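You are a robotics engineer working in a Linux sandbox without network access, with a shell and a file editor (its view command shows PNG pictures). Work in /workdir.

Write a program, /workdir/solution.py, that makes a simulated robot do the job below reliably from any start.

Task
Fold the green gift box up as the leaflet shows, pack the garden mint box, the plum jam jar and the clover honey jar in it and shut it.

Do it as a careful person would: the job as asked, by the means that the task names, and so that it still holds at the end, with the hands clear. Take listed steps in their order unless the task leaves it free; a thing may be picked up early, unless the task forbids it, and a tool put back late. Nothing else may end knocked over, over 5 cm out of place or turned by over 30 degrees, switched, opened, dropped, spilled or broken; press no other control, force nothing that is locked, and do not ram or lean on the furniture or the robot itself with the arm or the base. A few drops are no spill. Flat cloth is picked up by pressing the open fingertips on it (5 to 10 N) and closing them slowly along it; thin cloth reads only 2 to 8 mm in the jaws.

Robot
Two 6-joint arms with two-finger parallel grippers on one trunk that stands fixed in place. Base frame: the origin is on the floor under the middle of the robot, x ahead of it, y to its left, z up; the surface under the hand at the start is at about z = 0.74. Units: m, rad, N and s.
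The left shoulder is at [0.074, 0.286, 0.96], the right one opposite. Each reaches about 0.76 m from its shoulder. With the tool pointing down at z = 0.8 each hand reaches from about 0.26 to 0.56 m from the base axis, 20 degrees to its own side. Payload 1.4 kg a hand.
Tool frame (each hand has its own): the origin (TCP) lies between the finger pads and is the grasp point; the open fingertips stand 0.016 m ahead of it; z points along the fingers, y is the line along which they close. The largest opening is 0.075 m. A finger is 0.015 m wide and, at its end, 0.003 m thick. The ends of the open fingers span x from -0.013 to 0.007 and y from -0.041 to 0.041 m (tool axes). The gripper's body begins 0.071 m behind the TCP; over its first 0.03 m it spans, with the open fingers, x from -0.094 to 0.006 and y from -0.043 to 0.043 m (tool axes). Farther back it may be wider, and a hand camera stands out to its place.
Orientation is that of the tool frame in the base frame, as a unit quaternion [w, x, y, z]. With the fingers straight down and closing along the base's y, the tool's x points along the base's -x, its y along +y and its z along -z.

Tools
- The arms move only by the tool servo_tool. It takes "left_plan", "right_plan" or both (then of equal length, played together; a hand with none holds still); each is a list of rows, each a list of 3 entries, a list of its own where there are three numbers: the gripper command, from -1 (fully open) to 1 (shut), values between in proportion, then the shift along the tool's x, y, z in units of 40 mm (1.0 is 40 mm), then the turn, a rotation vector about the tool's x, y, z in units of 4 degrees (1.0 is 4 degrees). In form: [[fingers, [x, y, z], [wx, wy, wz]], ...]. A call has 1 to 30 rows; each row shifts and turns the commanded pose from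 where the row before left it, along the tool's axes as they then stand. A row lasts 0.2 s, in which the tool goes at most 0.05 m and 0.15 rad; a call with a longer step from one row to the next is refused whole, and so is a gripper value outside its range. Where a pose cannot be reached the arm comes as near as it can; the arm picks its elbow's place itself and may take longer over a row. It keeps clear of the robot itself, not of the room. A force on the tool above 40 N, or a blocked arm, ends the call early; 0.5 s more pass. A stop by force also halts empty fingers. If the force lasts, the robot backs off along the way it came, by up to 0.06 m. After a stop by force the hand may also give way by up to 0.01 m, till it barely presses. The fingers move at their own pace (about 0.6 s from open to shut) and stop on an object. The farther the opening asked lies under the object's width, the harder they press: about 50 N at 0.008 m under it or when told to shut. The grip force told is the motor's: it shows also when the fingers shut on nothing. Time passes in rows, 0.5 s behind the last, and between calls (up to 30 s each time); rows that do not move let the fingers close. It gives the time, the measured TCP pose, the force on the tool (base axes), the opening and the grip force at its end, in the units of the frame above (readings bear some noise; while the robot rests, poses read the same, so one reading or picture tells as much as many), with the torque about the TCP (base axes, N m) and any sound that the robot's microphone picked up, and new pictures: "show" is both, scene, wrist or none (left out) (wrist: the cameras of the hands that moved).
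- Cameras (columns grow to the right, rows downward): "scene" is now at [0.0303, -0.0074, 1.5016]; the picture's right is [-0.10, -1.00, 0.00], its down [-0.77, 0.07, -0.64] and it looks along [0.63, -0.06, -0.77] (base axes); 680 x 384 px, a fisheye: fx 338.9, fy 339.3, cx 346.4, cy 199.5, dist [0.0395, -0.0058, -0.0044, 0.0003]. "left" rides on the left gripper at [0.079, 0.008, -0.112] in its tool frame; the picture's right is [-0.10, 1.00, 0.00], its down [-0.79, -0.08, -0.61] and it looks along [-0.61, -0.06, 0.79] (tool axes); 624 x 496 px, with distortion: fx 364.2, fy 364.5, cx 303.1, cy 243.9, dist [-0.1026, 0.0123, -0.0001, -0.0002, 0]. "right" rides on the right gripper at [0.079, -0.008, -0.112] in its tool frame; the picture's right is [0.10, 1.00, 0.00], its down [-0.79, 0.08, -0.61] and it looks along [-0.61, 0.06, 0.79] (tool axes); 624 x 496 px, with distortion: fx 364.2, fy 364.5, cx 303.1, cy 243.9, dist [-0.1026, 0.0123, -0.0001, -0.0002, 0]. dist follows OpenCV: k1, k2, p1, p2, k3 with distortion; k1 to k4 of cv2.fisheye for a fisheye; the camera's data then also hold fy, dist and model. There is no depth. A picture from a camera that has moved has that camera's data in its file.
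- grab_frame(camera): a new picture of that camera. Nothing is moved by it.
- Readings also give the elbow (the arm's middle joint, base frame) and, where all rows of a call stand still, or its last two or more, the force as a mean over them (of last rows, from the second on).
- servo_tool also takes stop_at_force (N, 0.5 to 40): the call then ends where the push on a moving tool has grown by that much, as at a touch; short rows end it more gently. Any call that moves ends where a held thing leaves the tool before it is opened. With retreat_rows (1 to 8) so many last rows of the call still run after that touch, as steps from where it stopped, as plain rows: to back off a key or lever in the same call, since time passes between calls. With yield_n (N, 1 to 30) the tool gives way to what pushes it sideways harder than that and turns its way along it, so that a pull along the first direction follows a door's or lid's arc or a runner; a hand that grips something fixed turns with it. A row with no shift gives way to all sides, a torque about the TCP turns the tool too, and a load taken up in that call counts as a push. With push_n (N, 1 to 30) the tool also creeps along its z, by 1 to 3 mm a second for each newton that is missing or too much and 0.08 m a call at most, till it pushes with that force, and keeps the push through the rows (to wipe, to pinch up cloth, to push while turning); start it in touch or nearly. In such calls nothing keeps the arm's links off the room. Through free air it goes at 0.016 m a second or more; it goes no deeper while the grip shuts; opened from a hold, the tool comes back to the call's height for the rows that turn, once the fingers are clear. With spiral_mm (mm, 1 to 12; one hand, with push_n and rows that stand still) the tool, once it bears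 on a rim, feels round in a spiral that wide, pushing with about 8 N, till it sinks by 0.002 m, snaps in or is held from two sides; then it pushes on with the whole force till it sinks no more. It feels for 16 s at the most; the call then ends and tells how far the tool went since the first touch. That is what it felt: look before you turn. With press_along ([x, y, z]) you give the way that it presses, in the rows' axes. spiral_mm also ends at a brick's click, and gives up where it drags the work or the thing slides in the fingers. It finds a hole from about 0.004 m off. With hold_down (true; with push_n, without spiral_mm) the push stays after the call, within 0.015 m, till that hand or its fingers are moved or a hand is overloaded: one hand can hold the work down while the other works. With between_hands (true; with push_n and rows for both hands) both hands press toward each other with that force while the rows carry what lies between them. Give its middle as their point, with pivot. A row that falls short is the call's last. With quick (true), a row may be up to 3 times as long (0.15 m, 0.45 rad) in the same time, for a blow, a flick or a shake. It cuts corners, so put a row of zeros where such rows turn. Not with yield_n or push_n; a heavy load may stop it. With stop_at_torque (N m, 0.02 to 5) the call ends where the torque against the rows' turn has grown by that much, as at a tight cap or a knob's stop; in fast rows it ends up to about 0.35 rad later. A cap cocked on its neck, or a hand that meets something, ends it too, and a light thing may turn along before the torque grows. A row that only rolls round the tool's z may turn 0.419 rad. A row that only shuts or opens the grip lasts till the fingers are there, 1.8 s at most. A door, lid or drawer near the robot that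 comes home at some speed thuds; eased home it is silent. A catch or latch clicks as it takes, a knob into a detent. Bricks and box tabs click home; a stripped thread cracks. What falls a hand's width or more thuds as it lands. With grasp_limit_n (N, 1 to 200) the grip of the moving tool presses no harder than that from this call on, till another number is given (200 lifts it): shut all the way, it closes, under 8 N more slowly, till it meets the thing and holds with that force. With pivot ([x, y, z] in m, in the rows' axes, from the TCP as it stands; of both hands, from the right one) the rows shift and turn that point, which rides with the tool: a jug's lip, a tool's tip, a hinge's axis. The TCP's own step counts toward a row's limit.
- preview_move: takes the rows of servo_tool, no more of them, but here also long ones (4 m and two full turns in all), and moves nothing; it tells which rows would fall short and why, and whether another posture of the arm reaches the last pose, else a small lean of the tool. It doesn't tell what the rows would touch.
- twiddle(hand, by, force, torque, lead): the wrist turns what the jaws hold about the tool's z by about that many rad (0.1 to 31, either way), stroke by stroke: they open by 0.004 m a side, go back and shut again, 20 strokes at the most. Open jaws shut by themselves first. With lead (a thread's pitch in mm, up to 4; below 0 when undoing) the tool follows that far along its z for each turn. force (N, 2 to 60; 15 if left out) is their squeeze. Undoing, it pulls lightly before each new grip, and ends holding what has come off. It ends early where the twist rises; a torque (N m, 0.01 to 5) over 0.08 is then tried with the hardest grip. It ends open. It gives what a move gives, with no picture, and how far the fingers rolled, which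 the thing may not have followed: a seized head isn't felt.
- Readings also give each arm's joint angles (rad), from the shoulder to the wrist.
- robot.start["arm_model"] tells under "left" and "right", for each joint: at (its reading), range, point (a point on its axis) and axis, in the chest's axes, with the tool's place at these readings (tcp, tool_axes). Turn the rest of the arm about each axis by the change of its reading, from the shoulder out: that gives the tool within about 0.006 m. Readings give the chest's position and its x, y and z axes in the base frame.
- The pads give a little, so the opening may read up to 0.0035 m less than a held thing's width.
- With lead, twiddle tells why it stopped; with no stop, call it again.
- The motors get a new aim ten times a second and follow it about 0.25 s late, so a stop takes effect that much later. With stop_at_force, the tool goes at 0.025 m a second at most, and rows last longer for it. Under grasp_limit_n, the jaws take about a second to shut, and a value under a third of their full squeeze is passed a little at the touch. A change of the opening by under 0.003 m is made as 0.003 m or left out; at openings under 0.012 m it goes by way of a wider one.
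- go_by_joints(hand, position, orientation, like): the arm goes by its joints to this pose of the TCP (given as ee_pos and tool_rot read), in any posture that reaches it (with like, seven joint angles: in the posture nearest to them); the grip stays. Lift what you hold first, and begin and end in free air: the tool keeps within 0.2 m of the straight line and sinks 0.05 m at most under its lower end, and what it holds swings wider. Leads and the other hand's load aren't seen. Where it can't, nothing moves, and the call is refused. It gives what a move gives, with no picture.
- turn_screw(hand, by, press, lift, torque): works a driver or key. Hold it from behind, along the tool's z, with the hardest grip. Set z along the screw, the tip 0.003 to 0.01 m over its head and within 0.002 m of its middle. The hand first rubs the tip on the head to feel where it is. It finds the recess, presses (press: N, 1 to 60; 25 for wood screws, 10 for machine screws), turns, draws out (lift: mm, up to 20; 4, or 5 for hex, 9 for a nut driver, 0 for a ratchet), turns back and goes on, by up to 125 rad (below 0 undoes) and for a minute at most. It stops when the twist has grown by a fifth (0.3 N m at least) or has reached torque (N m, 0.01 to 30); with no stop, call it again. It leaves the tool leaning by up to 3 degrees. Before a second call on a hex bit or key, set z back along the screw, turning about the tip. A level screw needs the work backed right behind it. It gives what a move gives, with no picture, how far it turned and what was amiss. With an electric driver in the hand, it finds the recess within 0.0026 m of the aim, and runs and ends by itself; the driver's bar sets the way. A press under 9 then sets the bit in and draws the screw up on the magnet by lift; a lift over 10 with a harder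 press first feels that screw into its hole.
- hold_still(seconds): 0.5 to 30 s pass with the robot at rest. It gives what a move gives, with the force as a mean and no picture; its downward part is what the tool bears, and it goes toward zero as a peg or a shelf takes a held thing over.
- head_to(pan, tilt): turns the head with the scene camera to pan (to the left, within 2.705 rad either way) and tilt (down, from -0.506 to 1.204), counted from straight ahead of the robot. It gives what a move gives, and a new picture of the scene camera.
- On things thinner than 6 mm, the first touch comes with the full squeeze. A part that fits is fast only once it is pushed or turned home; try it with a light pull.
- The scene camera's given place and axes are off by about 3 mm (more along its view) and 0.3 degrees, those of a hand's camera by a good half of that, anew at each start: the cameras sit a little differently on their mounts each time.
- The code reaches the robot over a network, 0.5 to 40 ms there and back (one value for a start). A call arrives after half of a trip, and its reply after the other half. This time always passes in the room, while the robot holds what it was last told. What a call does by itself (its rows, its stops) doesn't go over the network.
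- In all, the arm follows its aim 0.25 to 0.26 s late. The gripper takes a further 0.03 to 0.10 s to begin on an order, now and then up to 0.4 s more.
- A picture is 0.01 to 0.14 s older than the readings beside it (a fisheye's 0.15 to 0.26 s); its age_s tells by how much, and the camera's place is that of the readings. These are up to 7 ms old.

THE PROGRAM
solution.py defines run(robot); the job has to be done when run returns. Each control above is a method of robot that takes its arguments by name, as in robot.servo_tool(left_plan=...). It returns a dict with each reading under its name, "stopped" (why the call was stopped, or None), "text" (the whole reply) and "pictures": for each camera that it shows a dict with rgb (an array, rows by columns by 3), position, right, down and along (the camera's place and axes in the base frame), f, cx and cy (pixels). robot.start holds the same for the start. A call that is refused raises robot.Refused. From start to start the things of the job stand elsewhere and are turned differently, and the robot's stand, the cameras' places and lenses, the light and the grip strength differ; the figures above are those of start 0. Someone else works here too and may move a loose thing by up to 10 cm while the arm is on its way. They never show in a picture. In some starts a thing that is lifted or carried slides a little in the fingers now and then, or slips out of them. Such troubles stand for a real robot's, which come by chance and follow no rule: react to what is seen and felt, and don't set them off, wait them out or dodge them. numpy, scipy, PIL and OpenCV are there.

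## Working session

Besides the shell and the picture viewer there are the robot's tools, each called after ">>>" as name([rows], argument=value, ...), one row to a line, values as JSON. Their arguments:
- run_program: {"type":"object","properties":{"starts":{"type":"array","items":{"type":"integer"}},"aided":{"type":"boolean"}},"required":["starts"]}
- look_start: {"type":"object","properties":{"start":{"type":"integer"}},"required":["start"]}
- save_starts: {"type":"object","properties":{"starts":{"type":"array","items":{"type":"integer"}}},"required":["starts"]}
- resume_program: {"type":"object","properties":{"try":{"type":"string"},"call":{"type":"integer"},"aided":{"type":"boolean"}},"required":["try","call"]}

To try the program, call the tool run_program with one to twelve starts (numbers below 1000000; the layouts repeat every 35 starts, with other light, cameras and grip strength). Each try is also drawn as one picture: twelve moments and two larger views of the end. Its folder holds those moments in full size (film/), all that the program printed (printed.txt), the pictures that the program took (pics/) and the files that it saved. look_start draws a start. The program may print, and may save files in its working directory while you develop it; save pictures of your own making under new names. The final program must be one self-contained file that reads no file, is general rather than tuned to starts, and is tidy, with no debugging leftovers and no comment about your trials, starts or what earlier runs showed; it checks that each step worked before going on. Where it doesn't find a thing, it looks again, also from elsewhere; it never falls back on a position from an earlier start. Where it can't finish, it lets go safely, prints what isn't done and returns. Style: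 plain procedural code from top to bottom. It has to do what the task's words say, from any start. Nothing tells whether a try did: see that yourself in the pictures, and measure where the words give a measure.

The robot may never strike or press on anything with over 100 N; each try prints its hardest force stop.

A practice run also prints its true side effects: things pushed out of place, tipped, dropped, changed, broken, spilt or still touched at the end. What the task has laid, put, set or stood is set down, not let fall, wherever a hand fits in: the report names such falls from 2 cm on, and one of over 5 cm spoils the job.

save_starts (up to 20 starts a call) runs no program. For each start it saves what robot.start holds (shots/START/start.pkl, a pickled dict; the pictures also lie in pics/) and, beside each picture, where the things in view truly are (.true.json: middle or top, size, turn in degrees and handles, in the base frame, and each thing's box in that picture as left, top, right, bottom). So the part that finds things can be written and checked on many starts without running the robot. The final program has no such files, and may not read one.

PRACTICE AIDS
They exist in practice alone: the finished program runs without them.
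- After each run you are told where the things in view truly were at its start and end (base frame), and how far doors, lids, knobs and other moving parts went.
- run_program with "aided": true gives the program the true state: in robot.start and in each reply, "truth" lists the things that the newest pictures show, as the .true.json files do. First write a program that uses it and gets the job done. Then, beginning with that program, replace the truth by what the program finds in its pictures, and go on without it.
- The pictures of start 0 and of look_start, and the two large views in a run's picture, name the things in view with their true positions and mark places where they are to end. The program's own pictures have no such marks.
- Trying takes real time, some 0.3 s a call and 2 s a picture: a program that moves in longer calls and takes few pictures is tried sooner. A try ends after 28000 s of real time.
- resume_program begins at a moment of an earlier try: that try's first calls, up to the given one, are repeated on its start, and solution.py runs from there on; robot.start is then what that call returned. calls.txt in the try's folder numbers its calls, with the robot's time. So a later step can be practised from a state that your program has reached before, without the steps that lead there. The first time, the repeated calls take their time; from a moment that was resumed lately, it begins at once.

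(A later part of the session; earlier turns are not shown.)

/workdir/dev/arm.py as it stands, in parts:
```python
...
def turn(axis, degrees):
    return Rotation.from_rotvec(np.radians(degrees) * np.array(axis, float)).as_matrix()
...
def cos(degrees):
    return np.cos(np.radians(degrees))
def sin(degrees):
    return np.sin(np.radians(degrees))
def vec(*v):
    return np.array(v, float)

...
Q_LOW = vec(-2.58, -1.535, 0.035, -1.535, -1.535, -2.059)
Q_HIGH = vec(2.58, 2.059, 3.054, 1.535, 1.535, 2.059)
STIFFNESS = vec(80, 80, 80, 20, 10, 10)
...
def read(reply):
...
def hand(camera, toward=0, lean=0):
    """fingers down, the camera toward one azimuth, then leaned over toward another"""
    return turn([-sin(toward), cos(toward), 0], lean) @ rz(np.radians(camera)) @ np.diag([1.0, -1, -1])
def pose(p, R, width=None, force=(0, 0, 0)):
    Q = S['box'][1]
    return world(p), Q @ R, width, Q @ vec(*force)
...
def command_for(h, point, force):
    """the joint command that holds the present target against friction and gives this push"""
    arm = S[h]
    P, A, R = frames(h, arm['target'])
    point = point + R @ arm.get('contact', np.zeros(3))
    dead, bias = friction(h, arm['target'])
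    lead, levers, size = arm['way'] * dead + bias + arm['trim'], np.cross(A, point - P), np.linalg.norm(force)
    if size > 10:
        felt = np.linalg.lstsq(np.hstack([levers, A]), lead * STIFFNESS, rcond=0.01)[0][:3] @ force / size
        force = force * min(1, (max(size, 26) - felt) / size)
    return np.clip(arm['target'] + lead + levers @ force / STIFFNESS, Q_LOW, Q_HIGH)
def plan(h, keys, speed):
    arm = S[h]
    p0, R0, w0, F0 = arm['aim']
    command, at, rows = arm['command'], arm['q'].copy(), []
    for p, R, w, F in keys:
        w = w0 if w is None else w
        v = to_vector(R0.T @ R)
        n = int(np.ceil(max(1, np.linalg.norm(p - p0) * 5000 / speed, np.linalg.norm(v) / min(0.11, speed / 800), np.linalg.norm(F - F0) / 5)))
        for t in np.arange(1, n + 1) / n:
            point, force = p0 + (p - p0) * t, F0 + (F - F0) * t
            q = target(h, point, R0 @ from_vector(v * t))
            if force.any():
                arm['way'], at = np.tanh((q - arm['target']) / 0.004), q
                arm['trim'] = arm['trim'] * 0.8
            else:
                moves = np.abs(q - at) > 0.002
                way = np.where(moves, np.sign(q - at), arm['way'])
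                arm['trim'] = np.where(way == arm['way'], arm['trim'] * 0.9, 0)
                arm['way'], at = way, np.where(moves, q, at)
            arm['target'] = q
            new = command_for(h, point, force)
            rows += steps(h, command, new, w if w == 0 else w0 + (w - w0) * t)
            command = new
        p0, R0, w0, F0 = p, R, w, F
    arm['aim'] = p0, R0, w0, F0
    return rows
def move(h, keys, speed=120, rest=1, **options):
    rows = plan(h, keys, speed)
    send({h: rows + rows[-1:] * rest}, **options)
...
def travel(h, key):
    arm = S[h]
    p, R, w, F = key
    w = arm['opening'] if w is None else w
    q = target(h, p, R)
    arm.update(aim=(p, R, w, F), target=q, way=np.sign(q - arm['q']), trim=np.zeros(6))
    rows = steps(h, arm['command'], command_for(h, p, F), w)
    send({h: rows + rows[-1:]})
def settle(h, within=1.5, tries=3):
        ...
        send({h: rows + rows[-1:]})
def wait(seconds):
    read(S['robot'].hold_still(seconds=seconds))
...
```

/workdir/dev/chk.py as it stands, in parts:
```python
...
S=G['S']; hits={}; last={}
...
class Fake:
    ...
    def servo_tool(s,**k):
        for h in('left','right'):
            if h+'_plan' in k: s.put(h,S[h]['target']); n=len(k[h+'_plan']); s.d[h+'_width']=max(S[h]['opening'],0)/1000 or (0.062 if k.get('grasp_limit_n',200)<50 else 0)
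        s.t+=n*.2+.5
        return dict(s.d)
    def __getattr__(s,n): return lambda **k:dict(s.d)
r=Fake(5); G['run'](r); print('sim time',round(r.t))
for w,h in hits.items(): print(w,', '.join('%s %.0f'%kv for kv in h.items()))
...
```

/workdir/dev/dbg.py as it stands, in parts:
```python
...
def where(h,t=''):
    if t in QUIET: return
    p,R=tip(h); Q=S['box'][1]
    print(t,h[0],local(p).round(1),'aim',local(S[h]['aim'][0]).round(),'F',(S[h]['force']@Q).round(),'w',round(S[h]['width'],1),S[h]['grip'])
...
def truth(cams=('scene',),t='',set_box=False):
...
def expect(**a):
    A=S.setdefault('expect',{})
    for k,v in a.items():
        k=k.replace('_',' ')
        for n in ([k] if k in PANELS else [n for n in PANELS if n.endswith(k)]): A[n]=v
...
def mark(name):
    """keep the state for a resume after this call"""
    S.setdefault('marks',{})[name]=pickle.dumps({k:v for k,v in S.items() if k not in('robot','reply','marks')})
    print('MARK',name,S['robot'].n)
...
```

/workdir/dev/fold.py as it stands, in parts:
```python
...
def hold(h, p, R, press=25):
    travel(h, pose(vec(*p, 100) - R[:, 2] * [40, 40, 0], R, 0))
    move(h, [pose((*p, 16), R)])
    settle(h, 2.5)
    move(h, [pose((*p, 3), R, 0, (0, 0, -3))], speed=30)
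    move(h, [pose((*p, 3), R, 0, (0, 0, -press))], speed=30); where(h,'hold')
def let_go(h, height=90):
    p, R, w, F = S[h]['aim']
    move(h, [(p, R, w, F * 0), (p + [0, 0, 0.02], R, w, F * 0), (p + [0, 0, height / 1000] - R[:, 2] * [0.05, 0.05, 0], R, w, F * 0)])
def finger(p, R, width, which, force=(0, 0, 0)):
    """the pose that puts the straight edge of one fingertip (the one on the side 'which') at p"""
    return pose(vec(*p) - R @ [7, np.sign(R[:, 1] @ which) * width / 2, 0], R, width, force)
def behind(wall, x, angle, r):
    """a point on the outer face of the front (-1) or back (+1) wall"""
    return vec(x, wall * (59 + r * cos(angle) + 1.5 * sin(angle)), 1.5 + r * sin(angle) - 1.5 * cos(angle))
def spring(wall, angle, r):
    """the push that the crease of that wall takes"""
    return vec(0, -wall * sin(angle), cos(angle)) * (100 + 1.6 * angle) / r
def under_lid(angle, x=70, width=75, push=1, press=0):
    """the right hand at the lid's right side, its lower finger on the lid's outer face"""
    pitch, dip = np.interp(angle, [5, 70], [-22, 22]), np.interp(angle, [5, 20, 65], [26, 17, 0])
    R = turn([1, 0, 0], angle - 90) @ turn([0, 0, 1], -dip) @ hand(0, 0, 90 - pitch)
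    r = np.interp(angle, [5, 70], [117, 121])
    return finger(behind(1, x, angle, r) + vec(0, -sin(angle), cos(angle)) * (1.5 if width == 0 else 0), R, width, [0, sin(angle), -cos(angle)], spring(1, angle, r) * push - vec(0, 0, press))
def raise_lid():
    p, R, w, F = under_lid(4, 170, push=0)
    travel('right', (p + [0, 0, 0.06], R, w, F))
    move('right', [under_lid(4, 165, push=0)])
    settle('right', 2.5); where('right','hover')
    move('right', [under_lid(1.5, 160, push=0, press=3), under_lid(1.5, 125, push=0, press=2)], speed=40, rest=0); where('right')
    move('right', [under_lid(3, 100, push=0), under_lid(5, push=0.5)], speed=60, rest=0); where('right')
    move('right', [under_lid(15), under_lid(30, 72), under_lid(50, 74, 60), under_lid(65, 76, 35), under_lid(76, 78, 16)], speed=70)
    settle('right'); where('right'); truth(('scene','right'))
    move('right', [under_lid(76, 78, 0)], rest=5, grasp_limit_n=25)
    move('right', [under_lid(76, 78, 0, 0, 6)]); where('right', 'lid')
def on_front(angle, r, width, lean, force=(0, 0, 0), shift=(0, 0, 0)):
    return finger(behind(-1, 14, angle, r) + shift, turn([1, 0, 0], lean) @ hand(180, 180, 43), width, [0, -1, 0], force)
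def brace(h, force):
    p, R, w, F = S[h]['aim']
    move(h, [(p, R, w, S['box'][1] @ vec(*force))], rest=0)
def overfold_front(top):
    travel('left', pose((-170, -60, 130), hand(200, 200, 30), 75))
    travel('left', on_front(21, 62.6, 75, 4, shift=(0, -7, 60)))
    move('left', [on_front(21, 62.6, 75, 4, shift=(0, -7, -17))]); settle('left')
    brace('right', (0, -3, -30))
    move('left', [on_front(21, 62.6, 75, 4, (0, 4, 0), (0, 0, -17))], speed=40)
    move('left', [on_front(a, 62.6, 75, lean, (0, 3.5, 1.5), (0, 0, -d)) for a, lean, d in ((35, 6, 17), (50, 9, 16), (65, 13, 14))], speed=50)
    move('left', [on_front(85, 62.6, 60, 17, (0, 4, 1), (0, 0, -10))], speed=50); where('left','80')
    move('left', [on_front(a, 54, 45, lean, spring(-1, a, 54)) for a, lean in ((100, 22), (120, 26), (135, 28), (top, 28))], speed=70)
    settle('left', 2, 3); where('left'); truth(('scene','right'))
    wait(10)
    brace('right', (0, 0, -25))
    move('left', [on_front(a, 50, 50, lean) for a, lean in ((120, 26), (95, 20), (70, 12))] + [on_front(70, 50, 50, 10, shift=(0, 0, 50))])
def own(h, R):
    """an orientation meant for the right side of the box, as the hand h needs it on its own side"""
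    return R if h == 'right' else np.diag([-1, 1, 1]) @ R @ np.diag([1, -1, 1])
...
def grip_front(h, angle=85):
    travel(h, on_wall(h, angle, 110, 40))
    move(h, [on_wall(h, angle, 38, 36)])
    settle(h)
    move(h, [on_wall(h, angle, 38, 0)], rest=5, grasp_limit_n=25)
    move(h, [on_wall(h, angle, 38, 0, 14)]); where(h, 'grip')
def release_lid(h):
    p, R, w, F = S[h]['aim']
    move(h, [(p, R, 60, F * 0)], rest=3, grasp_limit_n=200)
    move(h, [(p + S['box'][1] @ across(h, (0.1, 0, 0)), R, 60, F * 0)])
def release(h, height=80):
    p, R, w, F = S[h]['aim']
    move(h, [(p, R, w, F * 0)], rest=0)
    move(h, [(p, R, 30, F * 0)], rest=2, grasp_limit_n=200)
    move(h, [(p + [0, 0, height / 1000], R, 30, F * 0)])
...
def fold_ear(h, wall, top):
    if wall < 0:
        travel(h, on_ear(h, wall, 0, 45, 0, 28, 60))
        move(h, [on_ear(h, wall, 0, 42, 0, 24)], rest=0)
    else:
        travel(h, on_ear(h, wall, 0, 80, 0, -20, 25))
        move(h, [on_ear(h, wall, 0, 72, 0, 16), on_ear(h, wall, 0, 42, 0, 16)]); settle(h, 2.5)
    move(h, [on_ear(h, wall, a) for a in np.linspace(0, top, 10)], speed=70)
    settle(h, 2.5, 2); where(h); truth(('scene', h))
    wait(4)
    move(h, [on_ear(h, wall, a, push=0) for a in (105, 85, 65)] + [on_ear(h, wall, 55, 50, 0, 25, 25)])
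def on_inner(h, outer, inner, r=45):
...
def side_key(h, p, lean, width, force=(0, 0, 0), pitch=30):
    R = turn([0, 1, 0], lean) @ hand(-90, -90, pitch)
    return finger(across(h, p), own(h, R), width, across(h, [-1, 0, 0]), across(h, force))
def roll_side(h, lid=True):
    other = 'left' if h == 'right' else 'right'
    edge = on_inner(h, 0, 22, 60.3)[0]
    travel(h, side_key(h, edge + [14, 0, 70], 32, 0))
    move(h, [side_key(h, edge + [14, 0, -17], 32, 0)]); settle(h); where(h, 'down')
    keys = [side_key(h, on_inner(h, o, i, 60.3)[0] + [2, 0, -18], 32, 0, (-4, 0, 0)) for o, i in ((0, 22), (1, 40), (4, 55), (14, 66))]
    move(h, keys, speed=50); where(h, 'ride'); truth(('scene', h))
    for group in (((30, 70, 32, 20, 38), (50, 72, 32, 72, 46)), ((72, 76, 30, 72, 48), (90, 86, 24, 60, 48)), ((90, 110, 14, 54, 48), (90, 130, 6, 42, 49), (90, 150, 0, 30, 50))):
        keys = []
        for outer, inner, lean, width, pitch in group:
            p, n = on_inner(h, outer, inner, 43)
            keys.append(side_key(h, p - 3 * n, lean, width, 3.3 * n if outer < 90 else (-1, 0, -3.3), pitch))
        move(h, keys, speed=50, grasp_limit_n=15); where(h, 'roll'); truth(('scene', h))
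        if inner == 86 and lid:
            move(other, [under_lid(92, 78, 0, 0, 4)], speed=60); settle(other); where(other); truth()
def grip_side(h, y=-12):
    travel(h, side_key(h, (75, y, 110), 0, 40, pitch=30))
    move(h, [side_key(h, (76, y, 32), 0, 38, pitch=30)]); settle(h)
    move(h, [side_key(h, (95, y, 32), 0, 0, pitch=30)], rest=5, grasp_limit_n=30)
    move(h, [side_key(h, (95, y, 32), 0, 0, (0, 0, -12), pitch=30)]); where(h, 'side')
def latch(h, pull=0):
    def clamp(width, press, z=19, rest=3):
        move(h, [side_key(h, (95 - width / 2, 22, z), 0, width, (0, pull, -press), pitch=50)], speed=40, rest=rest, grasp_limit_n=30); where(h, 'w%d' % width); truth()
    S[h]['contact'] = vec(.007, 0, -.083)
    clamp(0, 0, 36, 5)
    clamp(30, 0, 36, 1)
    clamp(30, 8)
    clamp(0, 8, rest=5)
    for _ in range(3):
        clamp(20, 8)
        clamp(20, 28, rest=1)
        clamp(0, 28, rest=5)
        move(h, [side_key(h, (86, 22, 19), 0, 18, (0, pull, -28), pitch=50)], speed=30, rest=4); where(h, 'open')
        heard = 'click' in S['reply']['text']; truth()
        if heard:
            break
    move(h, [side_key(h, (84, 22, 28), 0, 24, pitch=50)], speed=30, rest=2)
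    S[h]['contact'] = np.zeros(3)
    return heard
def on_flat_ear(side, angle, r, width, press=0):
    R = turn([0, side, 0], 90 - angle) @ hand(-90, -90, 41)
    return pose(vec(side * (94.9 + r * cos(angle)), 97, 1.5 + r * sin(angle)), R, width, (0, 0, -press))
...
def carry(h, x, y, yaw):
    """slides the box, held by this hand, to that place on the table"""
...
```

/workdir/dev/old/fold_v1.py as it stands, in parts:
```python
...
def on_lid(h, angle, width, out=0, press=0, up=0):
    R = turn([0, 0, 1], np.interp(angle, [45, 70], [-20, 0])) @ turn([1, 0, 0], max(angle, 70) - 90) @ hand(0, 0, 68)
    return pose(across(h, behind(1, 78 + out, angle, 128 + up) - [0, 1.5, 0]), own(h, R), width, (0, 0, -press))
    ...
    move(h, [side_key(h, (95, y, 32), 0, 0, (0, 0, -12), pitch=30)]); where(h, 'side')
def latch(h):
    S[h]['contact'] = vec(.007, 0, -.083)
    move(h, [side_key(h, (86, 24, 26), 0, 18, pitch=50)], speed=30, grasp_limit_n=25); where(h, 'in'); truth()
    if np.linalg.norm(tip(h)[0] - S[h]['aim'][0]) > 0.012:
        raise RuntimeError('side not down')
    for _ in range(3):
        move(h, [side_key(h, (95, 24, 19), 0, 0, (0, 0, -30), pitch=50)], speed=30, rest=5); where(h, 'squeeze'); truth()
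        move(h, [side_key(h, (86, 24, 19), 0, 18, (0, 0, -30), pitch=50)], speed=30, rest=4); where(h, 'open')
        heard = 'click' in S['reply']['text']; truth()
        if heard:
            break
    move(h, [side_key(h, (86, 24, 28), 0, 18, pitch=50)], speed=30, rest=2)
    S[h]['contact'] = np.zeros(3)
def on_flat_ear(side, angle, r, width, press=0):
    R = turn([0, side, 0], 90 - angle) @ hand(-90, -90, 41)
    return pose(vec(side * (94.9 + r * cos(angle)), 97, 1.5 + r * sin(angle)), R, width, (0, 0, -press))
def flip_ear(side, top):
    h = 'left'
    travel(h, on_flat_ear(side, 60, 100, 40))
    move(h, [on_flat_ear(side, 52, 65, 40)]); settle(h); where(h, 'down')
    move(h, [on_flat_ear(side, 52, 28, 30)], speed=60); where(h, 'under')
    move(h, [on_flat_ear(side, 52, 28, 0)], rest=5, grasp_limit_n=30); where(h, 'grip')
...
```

```bash
cd /workdir/dev && python3 - <<'E'
s=open('arm.py').read()
a=s.index("    lead, levers, size"); b=s.index("def plan(")
s=s[:a]+'''    lead = arm['way'] * dead + bias + arm['trim']
    return np.clip(arm['target'] + lead + np.cross(A, point - P) @ force / STIFFNESS, Q_LOW, Q_HIGH)
'''+s[b:]
s=s.replace("def wait(seconds)",'''def bear(h, newtons):
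    """a hand that is in touch presses down till its reading shows that force; gives the push that it took"""
    p, R, w, F = S[h]['aim']
    for _ in range(4):
        missing = newtons - S[h]['force'][2]
        if abs(missing) < 2.5:
            break
        F = F - [0, 0, np.clip(missing, -12, 14)]
        move(h, [(p, R, w, F)], rest=2)
    return -F[2]
def wait(seconds)''')
open('arm.py','w').write(s)
s=open('fold.py').read()
s=s.replace("""    move(h, [pose((*p, 3), R, 0, (0, 0, -press))], speed=30); where(h,'hold')""","""    bear(h, press); where(h,'hold')""")
s=s.replace("""    move(h, [(p, R, w, S['box'][1] @ vec(*force))], rest=0)""","""    move(h, [(p, R, w, S['box'][1] @ vec(*force, F[2]))], rest=0)""")
s=s.replace("brace('right', (0, -3, -30))","brace('right', (0, -3))").replace("brace('right', (0, 0, -25))","brace('right', (0, 0))")
s=s.replace("""    move('left', [on_front(a, 54, 45, lean, spring(-1, a, 54)) for a, lean in ((100, 22), (120, 26), (135, 28), (top, 28))], speed=70)""",
"""    move('left', [on_front(a, 54, width, lean, spring(-1, a, 54) * more) for a, width, lean, more in ((100, 45, 22, 1), (120, 40, 26, 1), (135, 32, 28, 1.3), (top, 24, 28, 1.7))], speed=70)""")
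a=s.index('def latch'); b=s.index('def on_flat_ear')
s=s[:a]+'''def latch(h):
    def clamp(width, press, z=16, rest=3):
        move(h, [side_key(h, (95 - width / 2, 20, z), 0, width, (0, 0, -press), pitch=50)], speed=40, rest=rest, grasp_limit_n=30); where(h, 'w%d' % width); truth()
    S[h]['contact'] = vec(.007, 0, -.083)
    clamp(0, 0, 34, 5)
    clamp(30, 0, 34, 1)
    clamp(30, 6)
    light = bear(h, 10)
    clamp(0, light, rest=5)
    for _ in range(3):
        clamp(20, light)
        hard = bear(h, 27)
        clamp(0, hard, rest=5)
        move(h, [side_key(h, (86, 20, 16), 0, 18, (0, 0, -hard), pitch=50)], speed=30, rest=4); where(h, 'open')
        heard = 'click' in S['reply']['text']; truth()
        if heard:
            break
    move(h, [side_key(h, (84, 20, 28), 0, 24, pitch=50)], speed=30, rest=2)
    S[h]['contact'] = np.zeros(3)
    return heard
'''+s[b:]
s=s.replace("move(other, [under_lid(92, 78, 0, 0, 4)], speed=60)","move(other, [under_lid(94, 78, 0, 0, 4)], speed=60)")
s=s.replace("""    p, R, w, F = S[h]['aim']
    (c0, Q0), up = S['box'], vec(0, 0, 0.012)""","""    p, R, w, F = S[h]['aim']
    (c0, Q0), up = S['box'], vec(0, 0, 0.004)""")
open('fold.py','w').write(s)
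s=open('chk.py').read()
s=s.replace("s.t+=n*.2+.5\n","s.t+=n*.2+.5\n        for h in('left','right'): s.d[h+'_wrist_force']=list(-S[h]['aim'][3])\n        s.d['text']='click'\n")
open('chk.py','w').write(s)
E
cat > e36.py <<'E'
def main(robot):
    travel('left',pose((-170,-40,130),hand(200,200,30),75))
    hold("right",(82,16),hand(0,-20,39),28)
    overfold_front(156); truth(('scene','left'),set_box=True); expect(front=88)
    mark('f')
    grip_front('left',88)
    let_go('right'); truth(set_box=True)
    fold_ear('right',-1,142); truth(set_box=True); expect(right_front_ear=82)
    grip_front('right',88); release('left'); truth(set_box=True)
    fold_ear('left',-1,142); truth(set_box=True); expect(left_front_ear=80)
    carry('right',0.385,0.18,-92); release('right'); truth(set_box=True)
    mark('g')
    travel('right',pose((200,-20,150),hand(-20,-20,40),75))
    hold('left',(15,32),own('left',hand(0,-30,30)),24); truth(set_box=True)
    raise_lid(); a=truth(set_box=True); expect(back=76,right_wing=0)
    if a.get('B',70)<60: return
    mark('b')
    let_go('left',110)
    travel('left',pose((-200,0,130),hand(-90,-90,30),0)); truth(set_box=True)
    roll_side('left'); expect(back=88); truth(set_box=True)
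    mark('q')
    if not latch('left'): return
    mark('l')
    move('left',[side_key('left',(80,0,90),0,30,pitch=40)],grasp_limit_n=200); truth(set_box=True)
    grip_side('left'); release_lid('right'); truth(set_box=True); expect(front=87,back=87,left_outer=90,left_top=90,left_inner=90,left_back_ear=90,left_front_ear=90)
    carry('left',0.415,0.17,-90); truth(set_box=True)
    mark('a')
    travel('right',pose((230,-20,170),hand(-45,-45,40),0))
    roll_side('right',False)
    mark('q2')
    latch('right')
    move('right',[side_key('right',(80,0,90),0,30,pitch=40)],grasp_limit_n=200); truth(set_box=True)
    mark('r')
E
./mk e36.py 061 p
```

```text
sim time 170
travel:204<overfold_front l.cam/BODY 181
overfold_front:332<main hands 17
brace:328<overfold_front hands 17
overfold_front:334<main hands 15
overfold_front:337<main hands 19
travel:203<fold_ear l.f-/BODY 180, l.plate/BODY 178, l.wrist/BODY 182, l.cam/BODY 161
travel:204<fold_ear l.plate/BODY 184, l.cam/BODY 166
fold_ear:377<main l.cam/BODY 169
travel:203<hold l.f+/front 8, l.f+/left front ear 4, l.f-/front 5, l.f-/left front ear 4
raise_lid:320<main hands 17
clamp:415<latch l.plate/left front ear 7, r.plate/right front ear 7
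bear:224<latch l.plate/left front ear 7, r.plate/right front ear 7
latch:426<main l.plate/left front ear 7, r.plate/right front ear 7
latch:430<main l.plate/left front ear 9
carry:457<main l.plate/lid 3, l.plate/left wing 4, l.motor/tuck 7
resume 061_start5 122
```

```bash
cd /workdir/dev && sed -i 's/\[on_ear(h, wall, 55, 50, 0, 25, 25)\])/[on_ear(h, wall, 55, 50, 0, 25, 25), on_ear(h, wall, 40, 50, 0, 25, 80)])/' fold.py && ./mk e36.py 061 p | tail -9
```

```text
travel:204<fold_ear l.plate/BODY 184, l.cam/BODY 166
fold_ear:377<main l.cam/BODY 173
raise_lid:320<main hands 17
clamp:415<latch l.plate/left front ear 7, r.plate/right front ear 7
bear:224<latch l.plate/left front ear 7, r.plate/right front ear 7
latch:426<main l.plate/left front ear 7, r.plate/right front ear 7
latch:430<main l.plate/left front ear 9
carry:457<main l.plate/lid 3, l.plate/left wing 4, l.motor/tuck 7
resume 061_start5 122
```

>>> resume_program(try="061_start5", call=122, aided=true)

```text
start 5: the program ran to its end; ended at 351 s after 97 calls; force stops 0; side effects: gift box is still touched; picture: runs/065_start5/film.png
truly, at the start (base frame, m): green gift box middle [0.359, 0.138, 0.741], turned -82.0 degrees; garden mint box middle [0.359, -0.195, 0.758], turned 62.0 degrees; green gift box inside top [0.363, 0.138, 0.743], turned -82.0 degrees; plum jam jar middle [0.505, -0.274, 0.764], turned 62.0 degrees; clover honey jar middle [0.432, -0.234, 0.764], turned 62.0 degrees; green gift box front wall middle [0.27, 0.125, 0.741], turned to 0.0 degrees (shut 90.0, open 0.0); green gift box right front ear middle [0.288, 0.005, 0.741], turned to -0.0 degrees (shut 90.0, open 0.0); green gift box right outer wall middle [0.378, 0.009, 0.741], turned to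 -0.0 degrees (shut 90.0, open 0.0); green gift box right wall top middle [0.383, -0.026, 0.741], turned to 0.0 degrees (shut 90.0, open 0.0); green gift box back wall middle [0.449, 0.151, 0.741], turned to -0.0 degrees (shut 90.0, open 0.0); preserves tray middle [0.43, -0.233, 0.745], turned 62.0 degrees; green gift box right back ear middle [0.465, 0.03, 0.741], turned to 0.0 degrees (shut 90.0, open 0.0); green gift box right inner wall middle [0.388, -0.06, 0.741], turned to 0.0 degrees (shut 90.0, open 0.0); green gift box left front ear middle [0.253, 0.245, 0.741], turned to -0.0 degrees (shut 90.0, open 0.0); green gift box left outer wall middle [0.34, 0.266, 0.741], turned to -0.0 degrees (shut 90.0, open 0.0); green gift box left back ear middle [0.43, 0.27, 0.741], turned to 0.0 degrees (shut 90.0, open 0.0)
truly, at the end (base frame, m): green gift box middle [0.376, 0.18, 0.741], turned -83.0 degrees; garden mint box middle [0.359, -0.195, 0.758], turned 62.0 degrees; green gift box inside top [0.38, 0.181, 0.743], turned -83.0 degrees; plum jam jar middle [0.505, -0.274, 0.764], turned 62.0 degrees; clover honey jar middle [0.432, -0.234, 0.764], turned 62.0 degrees; green gift box back wall middle [0.466, 0.191, 0.742], turned to 1.0 degrees (shut 90.0, open 0.0); green gift box front wall middle [0.317, 0.173, 0.773], turned to 89.9 degrees (shut 90.0, open 0.0); green gift box right back ear middle [0.476, 0.095, 0.768], turned to 86.7 degrees (shut 90.0, open 0.0); green gift box right front ear middle [0.355, 0.079, 0.772], turned to 82.3 degrees (shut 90.0, open 0.0); green gift box left back ear middle [0.452, 0.287, 0.768], turned to 86.6 degrees (shut 90.0, open 0.0); green gift box left front ear middle [0.331, 0.274, 0.772], turned to 83.1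 degrees (shut 90.0, open 0.0); green gift box right outer wall middle [0.392, 0.051, 0.742], turned to 0.1 degrees (shut 90.0, open 0.0); green gift box left outer wall middle [0.36, 0.309, 0.742], turned to 0.1 degrees (shut 90.0, open 0.0); green gift box right lid wing middle [0.568, 0.097, 0.756], turned to 34.3 degrees (shut 90.0, open 0.0); green gift box lid middle [0.554, 0.202, 0.742], turned to -1.1 degrees (shut 90.0, open 0.0); green gift box right wall top middle [0.396, 0.017, 0.742], turned to -0.7 degrees (shut 90.0, open 0.0)
truly, parts that move: green gift box front wall turns from 90 (shut) to 0 (open) degrees: 0 at the start, 0 to 157.6 on the way, 89.9 at the end; green gift box right front ear turns from 90 (shut) to 0 (open) degrees: -0 at the start, -65.5 to 152.6 on the way, 82.3 at the end; green gift box right outer wall turns from 90 (shut) to 0 (open) degrees: -0 at the start, -0.1 to 0.2 on the way, 0.1 at the end; green gift box right wall top turns from 90 (shut) to 0 (open) degrees: 0 at the start, -0.8 to 0.3 on the way, -0.7 at the end; green gift box back wall turns from 90 (shut) to 0 (open) degrees: -0 at the start, -0.1 to 1 on the way, 1 at the end; green gift box right back ear turns from 90 (shut) to 0 (open) degrees: 0 at the start, 0 to 148.7 on the way, 86.7 at the end; green gift box right inner wall turns from 90 (shut) to 0 (open) degrees: 0 at the start, 0 to 58.8 on the way, 22.9 at the end; green gift box left front ear turns from 90 (shut) to 0 (open) degrees: -0 at the start, -65.5 to 154.2 on the way, 83.1 at the end
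```

```bash
cd /workdir/dev && W=150 ./pr 065 | sed -E 's/ (rbe|lbe|riw)=[0-9.]+//g'
```

```text
== /workdir/runs/065_start5
hold r [87.8 4.5 -7.9] aim [82. 16. 3.] F [4. -3. 28.] w 0.0 40.0
80 l [16. -45.5 62.7] aim [19. -39. 67.] F [0. -2. -2.] w 60.8 2.0
 l [15.9 -2.1 30.3] aim [19. -2. 35.] F [-2. -2. 3.] w 24.2 0.1
 T #25 ([0.38, 0.161, 0.741], -80.0, 0) F=154.4 liw=26.1 rfe=-59.4 rlw=9.5
 T #30 ([0.38, 0.161, 0.741], -80.0, 0) F=90.6 lfe=-31.3 liw=26.1 rfe=-31.3 rlw=9.5
MARK f 30
grip l [-58.5 -60.1 38.7] aim [-58. -60. 39.] F [0. 0. 11.] w 2.8 27.3
 T #37 ([0.38, 0.161, 0.742], -80.0, 0) F=87.7 lfe=-31.2 liw=26.1 rfe=-31.2 rlw=9.5
 r [64.6 -30.7 26.8] aim [65. -31. 28.] F [1. 1. 2.] w 0.0 40.0
 T #44 ([0.38, 0.161, 0.742], -80.0, 0) F=87.6 lfe=-31.2 liw=26.1 rfe=144.3 rlw=9.5
 T #47 ([0.38, 0.161, 0.742], -80.0, 0) F=87.5 lfe=-31.2 liw=26.1 rfe=82.4
grip r [59.6 -61.7 35.5] aim [58. -60. 39.] F [-1. 1. 12.] w 2.8 28.1
 T #58 ([0.38, 0.161, 0.742], -80.0, 0) F=87.9 lfe=-31.2 liw=26.1 rfe=82.4
 l [-66.3 -33.1 27.4] aim [-65. -31. 28.] F [1. -1. -2.] w 0.0 41.2
 T #65 ([0.38, 0.161, 0.742], -80.0, 0) F=88.1 lfe=146 liw=26.1 rfe=82.4
 T #68 ([0.38, 0.161, 0.742], -80.0, 0) F=88 lfe=83.2 liw=26.1 rfe=82.4 rlw=9.5
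 T #73 ([0.373, 0.18, 0.742], -89.0, 0) F=90 lfe=83.1 liw=26.1 rfe=82.3 rlw=9.5
MARK g 73
hold l [12.1 29.2 3.9] aim [15. 32. 3.] F [-1. -4. 24.] w 0.0 42.4
 T #83 ([0.373, 0.18, 0.741], -89.0, 0) F=90 lfe=83.1 rfe=82.3
 r [120.1 188.7 35.9] aim [111. 182. 38.] F [4. -5. 4.] w 74.8 0.1
 r [75.5 197.7 44.3] aim [56. 179. 45.] F [6. -3. 2.] w 75.0 0.0
 r [72.8 79.3 131.9] aim [75. 84. 127.] F [-2. 3. -2.] w 15.6 0.0
 T #94 ([0.376, 0.18, 0.741], -83.0, 0) B=1 F=89.9 lfe=83.1 lid=-1.1 rfe=82.3 rlw=34.3
lid r [77.1 90.3 112.2] aim [75. 90. 125.] F [0. -1. 0.] w 0.0 0.1
 T #97 ([0.376, 0.18, 0.741], -83.0, 0) B=1 F=89.9 lfe=83.1 lid=-1.1 rlw=34.3
```

```bash
cd /workdir/dev
python3 - <<'E'
s=open('fold.py').read()
a=s.index('def under_lid'); b=s.index('def on_front')
s=s[:a]+'''def on_lid(angle, x, width, dip=0, pitch=22, push=0, press=0):
    """the right hand at the lid's right side, its lower finger on the outer face of the lid or its wing"""
    R = turn([1, 0, 0], angle - 90) @ turn([0, 0, 1], -dip) @ hand(0, 0, 90 - pitch)
    inward = vec(0, -sin(angle), cos(angle))
    p = behind(1, x, angle, 121) + inward * (1.5 * (width == 0) + (x - 87) * np.tan(np.radians(dip)))
    return finger(p, R, width, -inward, spring(1, angle, 121) * push - vec(0, 0, press))
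def plough(x, z, press=0):
    return finger((x, 180, z), on_lid(0, x, 0, 24, 8)[1] @ np.eye(3), 36, [0, 0, -1], (0, 0, -press))
def raise_lid():
    R = turn([1, 0, 0], -90) @ turn([0, 0, 1], -24) @ hand(0, 0, 82)
    def low(x, z, width=36, press=0):
        return finger((x, 180, z), R, width, [0, 0, -1], (0, 0, -press))
    travel('right', low(170, 70))
    move('right', [low(165, 9)])
    settle('right', 2.5); where('right','hover')
    move('right', [low(160, 3, press=3), low(125, 3, press=2)], speed=40, rest=0); where('right')
    move('right', [low(104, 7)], speed=40); settle('right', 3); where('right')
    move('right', [low(104, 8, 8), on_lid(1, 104, 0, 24, 8)], speed=60, rest=4, grasp_limit_n=30); where('right', 'wing'); truth()
    move('right', [on_lid(a, 104, 0, dip, 8, push) for a, dip, push in ((4, 24, 2), (15, 22, 2), (30, 16, 1), (50, 8, 1), (65, 2, 1), (78, -3, 1))], speed=70)
    settle('right', 3); where('right'); truth(('scene','right'))
    move('right', [on_lid(78, 104, 16, 0, 8, 1)], rest=2)
    move('right', [on_lid(77, 78, 16, push=1)], speed=60); settle('right', 3)
    move('right', [on_lid(77, 78, 0, push=1)], rest=5, grasp_limit_n=30)
    move('right', [on_lid(77, 78, 0, press=4)]); where('right', 'lid')
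'''+s[b:]
a=s.index('def plough'); b=s.index('def raise_lid'); s=s[:a]+s[b:]
s=s.replace("under_lid(94, 78, 0, 0, 4)","on_lid(94, 78, 0, press=4)")
open('fold.py','w').write(s)
s=open('e36.py').read()
a=s.index("    travel('left',pose((-170"); b=s.index("    travel('right',pose((200")
open('e37.py','w').write(s[:a]+s[b:])
E
./mk e37.py 065 g
```

```text
sim time 116
raise_lid:320<main r.plate/table 7
raise_lid:322<main r.plate/table 1
clamp:420<latch l.plate/left front ear 7, r.plate/right front ear 7
bear:224<latch l.plate/left front ear 7, r.plate/right front ear 7
latch:431<main l.plate/left front ear 7, r.plate/right front ear 7
latch:435<main l.plate/left front ear 9
carry:462<main l.plate/lid 0, l.plate/left wing 0, l.plate/tuck 9, l.motor/tuck 0
UNREACHABLE right [162. 187.  86.] [ 0.27  1.55  0.24  1.06 -1.19  0.32]
UNREACHABLE right [158. 187.  45.] [ 0.27  1.62  0.24  0.97 -1.19  0.33]
UNREACHABLE right [152. 187.  19.] [ 0.28  1.67  0.24  0.9  -1.19  0.36]
UNREACHABLE right [138. 187.  19.] [ 0.31  1.67  0.24  0.85 -1.18  0.41]
UNREACHABLE right [124. 187.  19.] [ 0.33  1.67  0.24  0.81 -1.17  0.46]
UNREACHABLE right [110. 187.  20.] [ 0.35  1.67  0.24  0.76 -1.17  0.5 ]
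UNREACHABLE right [ 96. 187.  23.] [ 0.37  1.67  0.24  0.73 -1.16  0.55]
UNREACHABLE right [101. 187.  11.] [ 0.36  1.69  0.24  0.72 -1.16  0.53]
UNREACHABLE right [103. 186.  18.] [ 0.36  1.68  0.24  0.69 -1.14  0.51]
UNREACHABLE right [103. 183.  33.] [ 0.37  1.65  0.24  0.61 -1.12  0.48]
resume 065_start5 195
```

```bash
cd /workdir/dev && python3 - <<'E'
s=open('fold.py').read()
a=s.index('def on_lid'); b=s.index('def on_front')
s=s[:a]+'''def on_lid(angle, x, width, dip=0, pitch=22, push=0, press=0):
    """the right hand at the lid's right side, its lower finger on the outer face of the lid or its wing"""
    R = turn([1, 0, 0], angle - 90) @ turn([0, 0, 1], -dip) @ hand(0, 0, 90 - pitch)
    inward = vec(0, -sin(angle), cos(angle))
    p = behind(1, x, angle, 121) + inward * (1.5 * (width == 0) + max(0, x - 87) * np.tan(np.radians(dip)))
    return finger(p, R, width, -inward, spring(1, angle, 121) * push - vec(0, 0, press))
def raise_lid():
    R = turn([1, 0, 0], -90) @ turn([0, 0, 1], -28) @ hand(0, 0, 110)
    def low(x, z, width=40, press=0):
        return finger((x, 180, z), R, width, [0, 0, -1], (0, 0, -press))
    travel('right', low(170, 70))
    move('right', [low(165, 9)])
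    settle('right', 2.5); where('right','hover')
    move('right', [low(160, 3, press=3), low(125, 3, press=2)], speed=40, rest=0); where('right')
    move('right', [low(104, 8)], speed=40); settle('right', 3); where('right')
    move('right', [low(104, 10, 8), on_lid(1, 104, 0, 28, -20)], speed=60, rest=4, grasp_limit_n=30); where('right', 'wing'); truth()
    move('right', [on_lid(a, 104, 0, dip, -20, push) for a, dip, push in ((4, 28, 2), (15, 22, 2), (28, 14, 1))], speed=70)
    settle('right', 3); where('right'); truth(('scene','right'))
    move('right', [on_lid(28, 104, 30, 12, -20, 1)], rest=2)
    move('right', [on_lid(29, 70, 30, 10, -12, 1)], speed=60); where('right')
    move('right', [on_lid(50, 72, 30, 6, 8, 1), on_lid(65, 76, 24, 0, 18, 1), on_lid(77, 78, 16, push=1)], speed=70); settle('right', 3)
    move('right', [on_lid(77, 78, 0, push=1)], rest=5, grasp_limit_n=30)
    move('right', [on_lid(77, 78, 0, press=4)]); where('right', 'lid')
'''+s[b:]
open('fold.py','w').write(s)
E
./mk e37.py 065 g
```

```text
sim time 111
raise_lid:322<main r.plate/table 6
raise_lid:323<main r.cam/right inner 0, r.cam/table 6
raise_lid:325<main r.cam/right inner 0
raise_lid:326<main r.cam/right inner 0
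raise_lid:327<main r.cam/right inner 6
clamp:421<latch l.plate/left front ear 7, r.plate/right front ear 7
bear:224<latch l.plate/left front ear 7, r.plate/right front ear 7
latch:432<main l.plate/left front ear 7, r.plate/right front ear 7
latch:436<main l.plate/left front ear 9
carry:463<main l.plate/lid 0, l.plate/left wing 0, l.plate/tuck 9, l.motor/tuck 0
resume 065_start5 195
```

```bash
cd /workdir/dev && python3 - <<'E'
s=open('fold.py').read()
s=s.replace("((4, 28, 2), (15, 22, 2), (28, 14, 1))","((4, 28, 2), (14, 26, 2), (24, 25, 1))")
s=s.replace("on_lid(28, 104, 30, 12, -20, 1)","on_lid(24, 104, 30, 24, -18, 1)").replace("on_lid(29, 70, 30, 10, -12, 1)","on_lid(25, 68, 30, 21, -10, 1)")
s=s.replace("[on_lid(50, 72, 30, 6, 8, 1),","[on_lid(37, 70, 30, 17, 2, 1), on_lid(50, 72, 30, 10, 11, 1),").replace("on_lid(65, 76, 24, 0, 18, 1)","on_lid(65, 76, 24, 3, 19, 1)")
open('fold.py','w').write(s)
E
./mk e37.py 065 g
```

```text
sim time 111
raise_lid:322<main r.plate/table 6
raise_lid:323<main r.cam/right inner 10
clamp:421<latch l.plate/left front ear 7, r.plate/right front ear 7
bear:224<latch l.plate/left front ear 7, r.plate/right front ear 7
latch:432<main l.plate/left front ear 7, r.plate/right front ear 7
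carry:463<main l.plate/lid 0, l.plate/left wing 0, l.motor/tuck 0
latch:436<main r.plate/right front ear 9
resume 065_start5 195
```

>>> resume_program(try="065_start5", call=195, aided=true)

```text
start 5: the program ran to its end; ended at 344 s after 18 calls; force stops 1, the hardest at 40 N; side effects: gift box is still touched; gift box right dust is still touched; picture: runs/066_start5/film.png
truly, at the start (base frame, m): green gift box middle [0.359, 0.138, 0.741], turned -82.0 degrees; garden mint box middle [0.359, -0.195, 0.758], turned 62.0 degrees; green gift box inside top [0.363, 0.138, 0.743], turned -82.0 degrees; plum jam jar middle [0.505, -0.274, 0.764], turned 62.0 degrees; clover honey jar middle [0.432, -0.234, 0.764], turned 62.0 degrees; green gift box front wall middle [0.27, 0.125, 0.741], turned to 0.0 degrees (shut 90.0, open 0.0); green gift box right front ear middle [0.288, 0.005, 0.741], turned to -0.0 degrees (shut 90.0, open 0.0); green gift box right outer wall middle [0.378, 0.009, 0.741], turned to -0.0 degrees (shut 90.0, open 0.0); green gift box right wall top middle [0.383, -0.026, 0.741], turned to 0.0 degrees (shut 90.0, open 0.0); green gift box back wall middle [0.449, 0.151, 0.741], turned to -0.0 degrees (shut 90.0, open 0.0); preserves tray middle [0.43, -0.233, 0.745], turned 62.0 degrees; green gift box right back ear middle [0.465, 0.03, 0.741], turned to 0.0 degrees (shut 90.0, open 0.0); green gift box right inner wall middle [0.388, -0.06, 0.741], turned to 0.0 degrees (shut 90.0, open 0.0); green gift box left front ear middle [0.253, 0.245, 0.741], turned to -0.0 degrees (shut 90.0, open 0.0); green gift box left outer wall middle [0.34, 0.266, 0.741], turned to -0.0 degrees (shut 90.0, open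 0.0); green gift box left back ear middle [0.43, 0.27, 0.741], turned to 0.0 degrees (shut 90.0, open 0.0)
truly, at the end (base frame, m): green gift box middle [0.373, 0.18, 0.742], turned -88.0 degrees; garden mint box middle [0.359, -0.195, 0.758], turned 62.0 degrees; green gift box inside top [0.377, 0.18, 0.743], turned -88.0 degrees; clover honey jar middle [0.432, -0.234, 0.764], turned 62.0 degrees; green gift box right lid wing middle [0.557, 0.077, 0.753], turned to 28.5 degrees (shut 90.0, open 0.0); green gift box back wall middle [0.464, 0.182, 0.742], turned to 0.4 degrees (shut 90.0, open 0.0); green gift box front wall middle [0.314, 0.178, 0.773], turned to 89.9 degrees (shut 90.0, open 0.0); green gift box right back ear middle [0.465, 0.086, 0.768], turned to 86.7 degrees (shut 90.0, open 0.0); green gift box right front ear middle [0.343, 0.08, 0.772], turned to 82.3 degrees (shut 90.0, open 0.0); green gift box lid middle [0.553, 0.185, 0.742], turned to 0.0 degrees (shut 90.0, open 0.0); green gift box left front ear middle [0.338, 0.277, 0.772], turned to 83.1 degrees (shut 90.0, open 0.0); green gift box left back ear middle [0.46, 0.279, 0.768], turned to 86.6 degrees (shut 90.0, open 0.0); green gift box right outer wall middle [0.377, 0.05, 0.742], turned to 0.1 degrees (shut 90.0, open 0.0); green gift box left outer wall middle [0.37, 0.309, 0.742], turned to 0.2 degrees (shut 90.0, open 0.0); green gift box tuck flap middle [0.638, 0.187, 0.743], turned to -0.7 degrees (shut 90.0, open 0.0); green gift box right wall top middle [0.378, 0.015, 0.742], turned to -0.7 degrees (shut 90.0, open 0.0)
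truly, parts that move: green gift box front wall turns from 90 (shut) to 0 (open) degrees: 0 at the start, 0 to 157.6 on the way, 89.9 at the end; green gift box right front ear turns from 90 (shut) to 0 (open) degrees: -0 at the start, -65.5 to 152.6 on the way, 82.3 at the end; green gift box right outer wall turns from 90 (shut) to 0 (open) degrees: -0 at the start, -0 to 0.1 on the way, 0.1 at the end; green gift box right wall top turns from 90 (shut) to 0 (open) degrees: 0 at the start, -0.7 to 0 on the way, -0.7 at the end; green gift box back wall turns from 90 (shut) to 0 (open) degrees: -0 at the start, -0 to 0.4 on the way, 0.4 at the end; green gift box right back ear turns from 90 (shut) to 0 (open) degrees: 0 at the start, 0 to 86.9 on the way, 86.7 at the end; green gift box right inner wall turns from 90 (shut) to 0 (open) degrees: 0 at the start, 0 to 22.9 on the way, 22.9 at the end; green gift box left front ear turns from 90 (shut) to 0 (open) degrees: -0 at the start, -65.5 to 154.2 on the way, 83.1 at the end
Traceback (most recent call last):
  File "solution.py", line 530, in run
    try: main(robot)
         ~~~~^^^^^^^
  File "solution.py", line 537, in main
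    raise_lid(); a=truth(set_box=True); expect(back=76,right_wing=0)
    ~~~~~~~~~^^
  File "solution.py", line 322, in raise_lid
    move('right', [low(104, 10, 8), on_lid(1, 104, 0, 28, -20)], speed=60, rest=4, grasp_limit_n=30); where('right', 'wing'); truth()
    ~~~~^^^^^^^^^^^^^^^^^^^^^^^^^^^^^^^^^^^^^^^^^^^^^^^^^^^^^^^^^^^^^^^^^^^^^^^^^^^^^^^^^^^^^^^^^^^^
  File "solution.py", line 192, in move
    send({h: rows + rows[-1:] * rest}, **options)
    ~~~~^^^^^^^^^^^^^^^^^^^^^^^^^^^^^^^^^^^^^^^^^
  File "solution.py", line 139, in send
    raise RuntimeError(str(reply['stopped']) + ' '.join(l for l in reply['text'].split('\n') if 'reach' in l))
RuntimeError: stopped in row 8 (left hand): the force on the tool passed its limit at 40 N (the readings are from after the stop); the commanded pose is now the measured one
```

```bash
cd /workdir/dev && W=150 ./pr 066 | sed -E 's/ (rbe|lbe|riw|rfe)=(86|82|22)[0-9.]+//g'
```

```text
== /workdir/runs/066_start5
hold l [11.1 26.2 3.6] aim [15. 32. 3.] F [-2. -5. 25.] w 0.0 41.9
 T #10 ([0.373, 0.18, 0.741], -89.0, 0) F=90 lfe=83.1
 r [129. 193.9 20.] aim [118. 187. 22.] F [7. -5. 5.] w 39.8 0.0
 r [96.3 185. 26.3] aim [97. 187. 27.] F [1. -1. -2.] w 40.0 0.5
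Traceback (most recent call last):
 File "solution.py", line 530, in run
 try: main(robot)
 ~~~~^^^^^^^
 File "solution.py", line 537, in main
 raise_lid(); a=truth(set_box=True); expect(back=76,right_wing=0)
 ~~~~~~~~~^^
 File "solution.py", line 322, in raise_lid
 move('right', [low(104, 10, 8), on_lid(1, 104, 0, 28, -20)], speed=60, rest=4, grasp_limit_n=30); where('right', 'wing'); truth()
 ~~~~^^^^^^^^^^^^^^^^^^^^^^^^^^^^^^^^^^^^^^^^^^^^^^^^^^^^^^^^^^^^^^^^^^^^^^^^^^^^^^^^^^^^^^^^^^^^
 File "solution.py", line 192, in move
 send({h: rows + rows[-1:] * rest}, **options)
 ~~~~^^^^^^^^^^^^^^^^^^^^^^^^^^^^^^^^^^^^^^^^^
 File "solution.py", line 139, in send
 raise RuntimeError(str(reply['stopped']) + ' '.join(l for l in reply['text'].split('\n') if 'reach' in l))
RuntimeError: stopped in row 8 (left hand): the force on the tool passed its limit at 40 N (the readings are from after the stop); the commanded pose 
```

```bash
cd /workdir/dev && sed -i "s/own('left',hand(0,-30,30)),24)/own('left',hand(0,-30,30)),14)/" e37.py e36.py && ./mk e37.py 065 g | tail -1
```

```text
resume 065_start5 195
```

>>> resume_program(try="065_start5", call=195, aided=true)

```text
start 5: the program ran to its end; ended at 389 s after 64 calls; force stops 0; side effects: gift box right dust is still touched; gift box left side is still touched; gift box left inner is still touched; gift box left roll is still touched; picture: runs/067_start5/film.png
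truly, at the start (base frame, m): green gift box middle [0.359, 0.138, 0.741], turned -82.0 degrees; garden mint box middle [0.359, -0.195, 0.758], turned 62.0 degrees; green gift box inside top [0.363, 0.138, 0.743], turned -82.0 degrees; plum jam jar middle [0.505, -0.274, 0.764], turned 62.0 degrees; clover honey jar middle [0.432, -0.234, 0.764], turned 62.0 degrees; green gift box front wall middle [0.27, 0.125, 0.741], turned to 0.0 degrees (shut 90.0, open 0.0); green gift box right front ear middle [0.288, 0.005, 0.741], turned to -0.0 degrees (shut 90.0, open 0.0); green gift box right outer wall middle [0.378, 0.009, 0.741], turned to -0.0 degrees (shut 90.0, open 0.0); green gift box right wall top middle [0.383, -0.026, 0.741], turned to 0.0 degrees (shut 90.0, open 0.0); green gift box back wall middle [0.449, 0.151, 0.741], turned to -0.0 degrees (shut 90.0, open 0.0); preserves tray middle [0.43, -0.233, 0.745], turned 62.0 degrees; green gift box right back ear middle [0.465, 0.03, 0.741], turned to 0.0 degrees (shut 90.0, open 0.0); green gift box right inner wall middle [0.388, -0.06, 0.741], turned to 0.0 degrees (shut 90.0, open 0.0); green gift box left front ear middle [0.253, 0.245, 0.741], turned to -0.0 degrees (shut 90.0, open 0.0); green gift box left outer wall middle [0.34, 0.266, 0.741], turned to -0.0 degrees (shut 90.0, open 0.0); green gift box left back ear middle [0.43, 0.27, 0.741], turned to 0.0 degrees (shut 90.0, open 0.0)
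truly, at the end (base frame, m): green gift box middle [0.351, 0.2, 0.742], turned -81.0 degrees; garden mint box middle [0.359, -0.195, 0.758], turned 62.0 degrees; green gift box inside top [0.355, 0.201, 0.744], turned -81.0 degrees; plum jam jar middle [0.505, -0.274, 0.764], turned 62.0 degrees; clover honey jar middle [0.432, -0.234, 0.764], turned 62.0 degrees; green gift box right lid wing middle [0.427, 0.101, 0.864], turned to 0.1 degrees (shut 90.0, open 0.0); green gift box left inner wall middle [0.338, 0.285, 0.779], turned to 119.3 degrees (shut 90.0, open 0.0); green gift box left outer wall middle [0.336, 0.297, 0.773], turned to 90.3 degrees (shut 90.0, open 0.0); green gift box left wall top middle [0.337, 0.295, 0.807], turned to 47.1 degrees (shut 90.0, open 0.0); green gift box left front ear middle [0.303, 0.289, 0.773], turned to 89.8 degrees (shut 90.0, open 0.0); green gift box left lid wing middle [0.393, 0.319, 0.862], turned to 0.2 degrees (shut 90.0, open 0.0); green gift box back wall middle [0.412, 0.21, 0.774], turned to 85.9 degrees (shut 90.0, open 0.0); green gift box right back ear middle [0.401, 0.11, 0.775], turned to 86.6 degrees (shut 90.0, open 0.0); green gift box lid middle [0.41, 0.21, 0.863], turned to 7.9 degrees (shut 90.0, open 0.0); green gift box front wall middle [0.292, 0.191, 0.774], turned to 87.3 degrees (shut 90.0, open 0.0); green gift box tuck flap middle [0.405, 0.21, 0.948], turned to -1.3 degrees (shut 90.0, open 0.0)
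truly, parts that move: green gift box front wall turns from 90 (shut) to 0 (open) degrees: 0 at the start, 0 to 90 on the way, 87.3 at the end; green gift box right front ear turns from 90 (shut) to 0 (open) degrees: -0 at the start, -0 to 82.3 on the way, 82.3 at the end; green gift box right outer wall turns from 90 (shut) to 0 (open) degrees: -0 at the start, -0 to 0.1 on the way, 0 at the end; green gift box right wall top turns from 90 (shut) to 0 (open) degrees: 0 at the start, -0.7 to 0 on the way, -0.7 at the end; green gift box back wall turns from 90 (shut) to 0 (open) degrees: -0 at the start, -0 to 85.9 on the way, 85.9 at the end; green gift box right back ear turns from 90 (shut) to 0 (open) degrees: 0 at the start, 0 to 86.7 on the way, 86.6 at the end; green gift box right inner wall turns from 90 (shut) to 0 (open) degrees: 0 at the start, 0 to 22.9 on the way, 22.9 at the end; green gift box left front ear turns from 90 (shut) to 0 (open) degrees: -0 at the start, -0 to 90.1 on the way, 89.8 at the end
Traceback (most recent call last):
  File "solution.py", line 530, in run
    try: main(robot)
         ~~~~^^^^^^^
  File "solution.py", line 544, in main
    if not latch('left'): return
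           ~~~~~^^^^^^^^
  File "solution.py", line 430, in latch
    hard = bear(h, 27)
  File "solution.py", line 224, in bear
    move(h, [(p, R, w, F)], rest=2)
    ~~~~^^^^^^^^^^^^^^^^^^^^^^^^^^^
  File "solution.py", line 192, in move
    send({h: rows + rows[-1:] * rest}, **options)
    ~~~~^^^^^^^^^^^^^^^^^^^^^^^^^^^^^^^^^^^^^^^^^
  File "solution.py", line 139, in send
    raise RuntimeError(str(reply['stopped']) + ' '.join(l for l in reply['text'].split('\n') if 'reach' in l))
RuntimeError: Noneleft hand out of reach, approached as far as the arm can: row 1 (row 1: the arm would meet the robot's body; short by 0.007 m and 0.017 rad)
```

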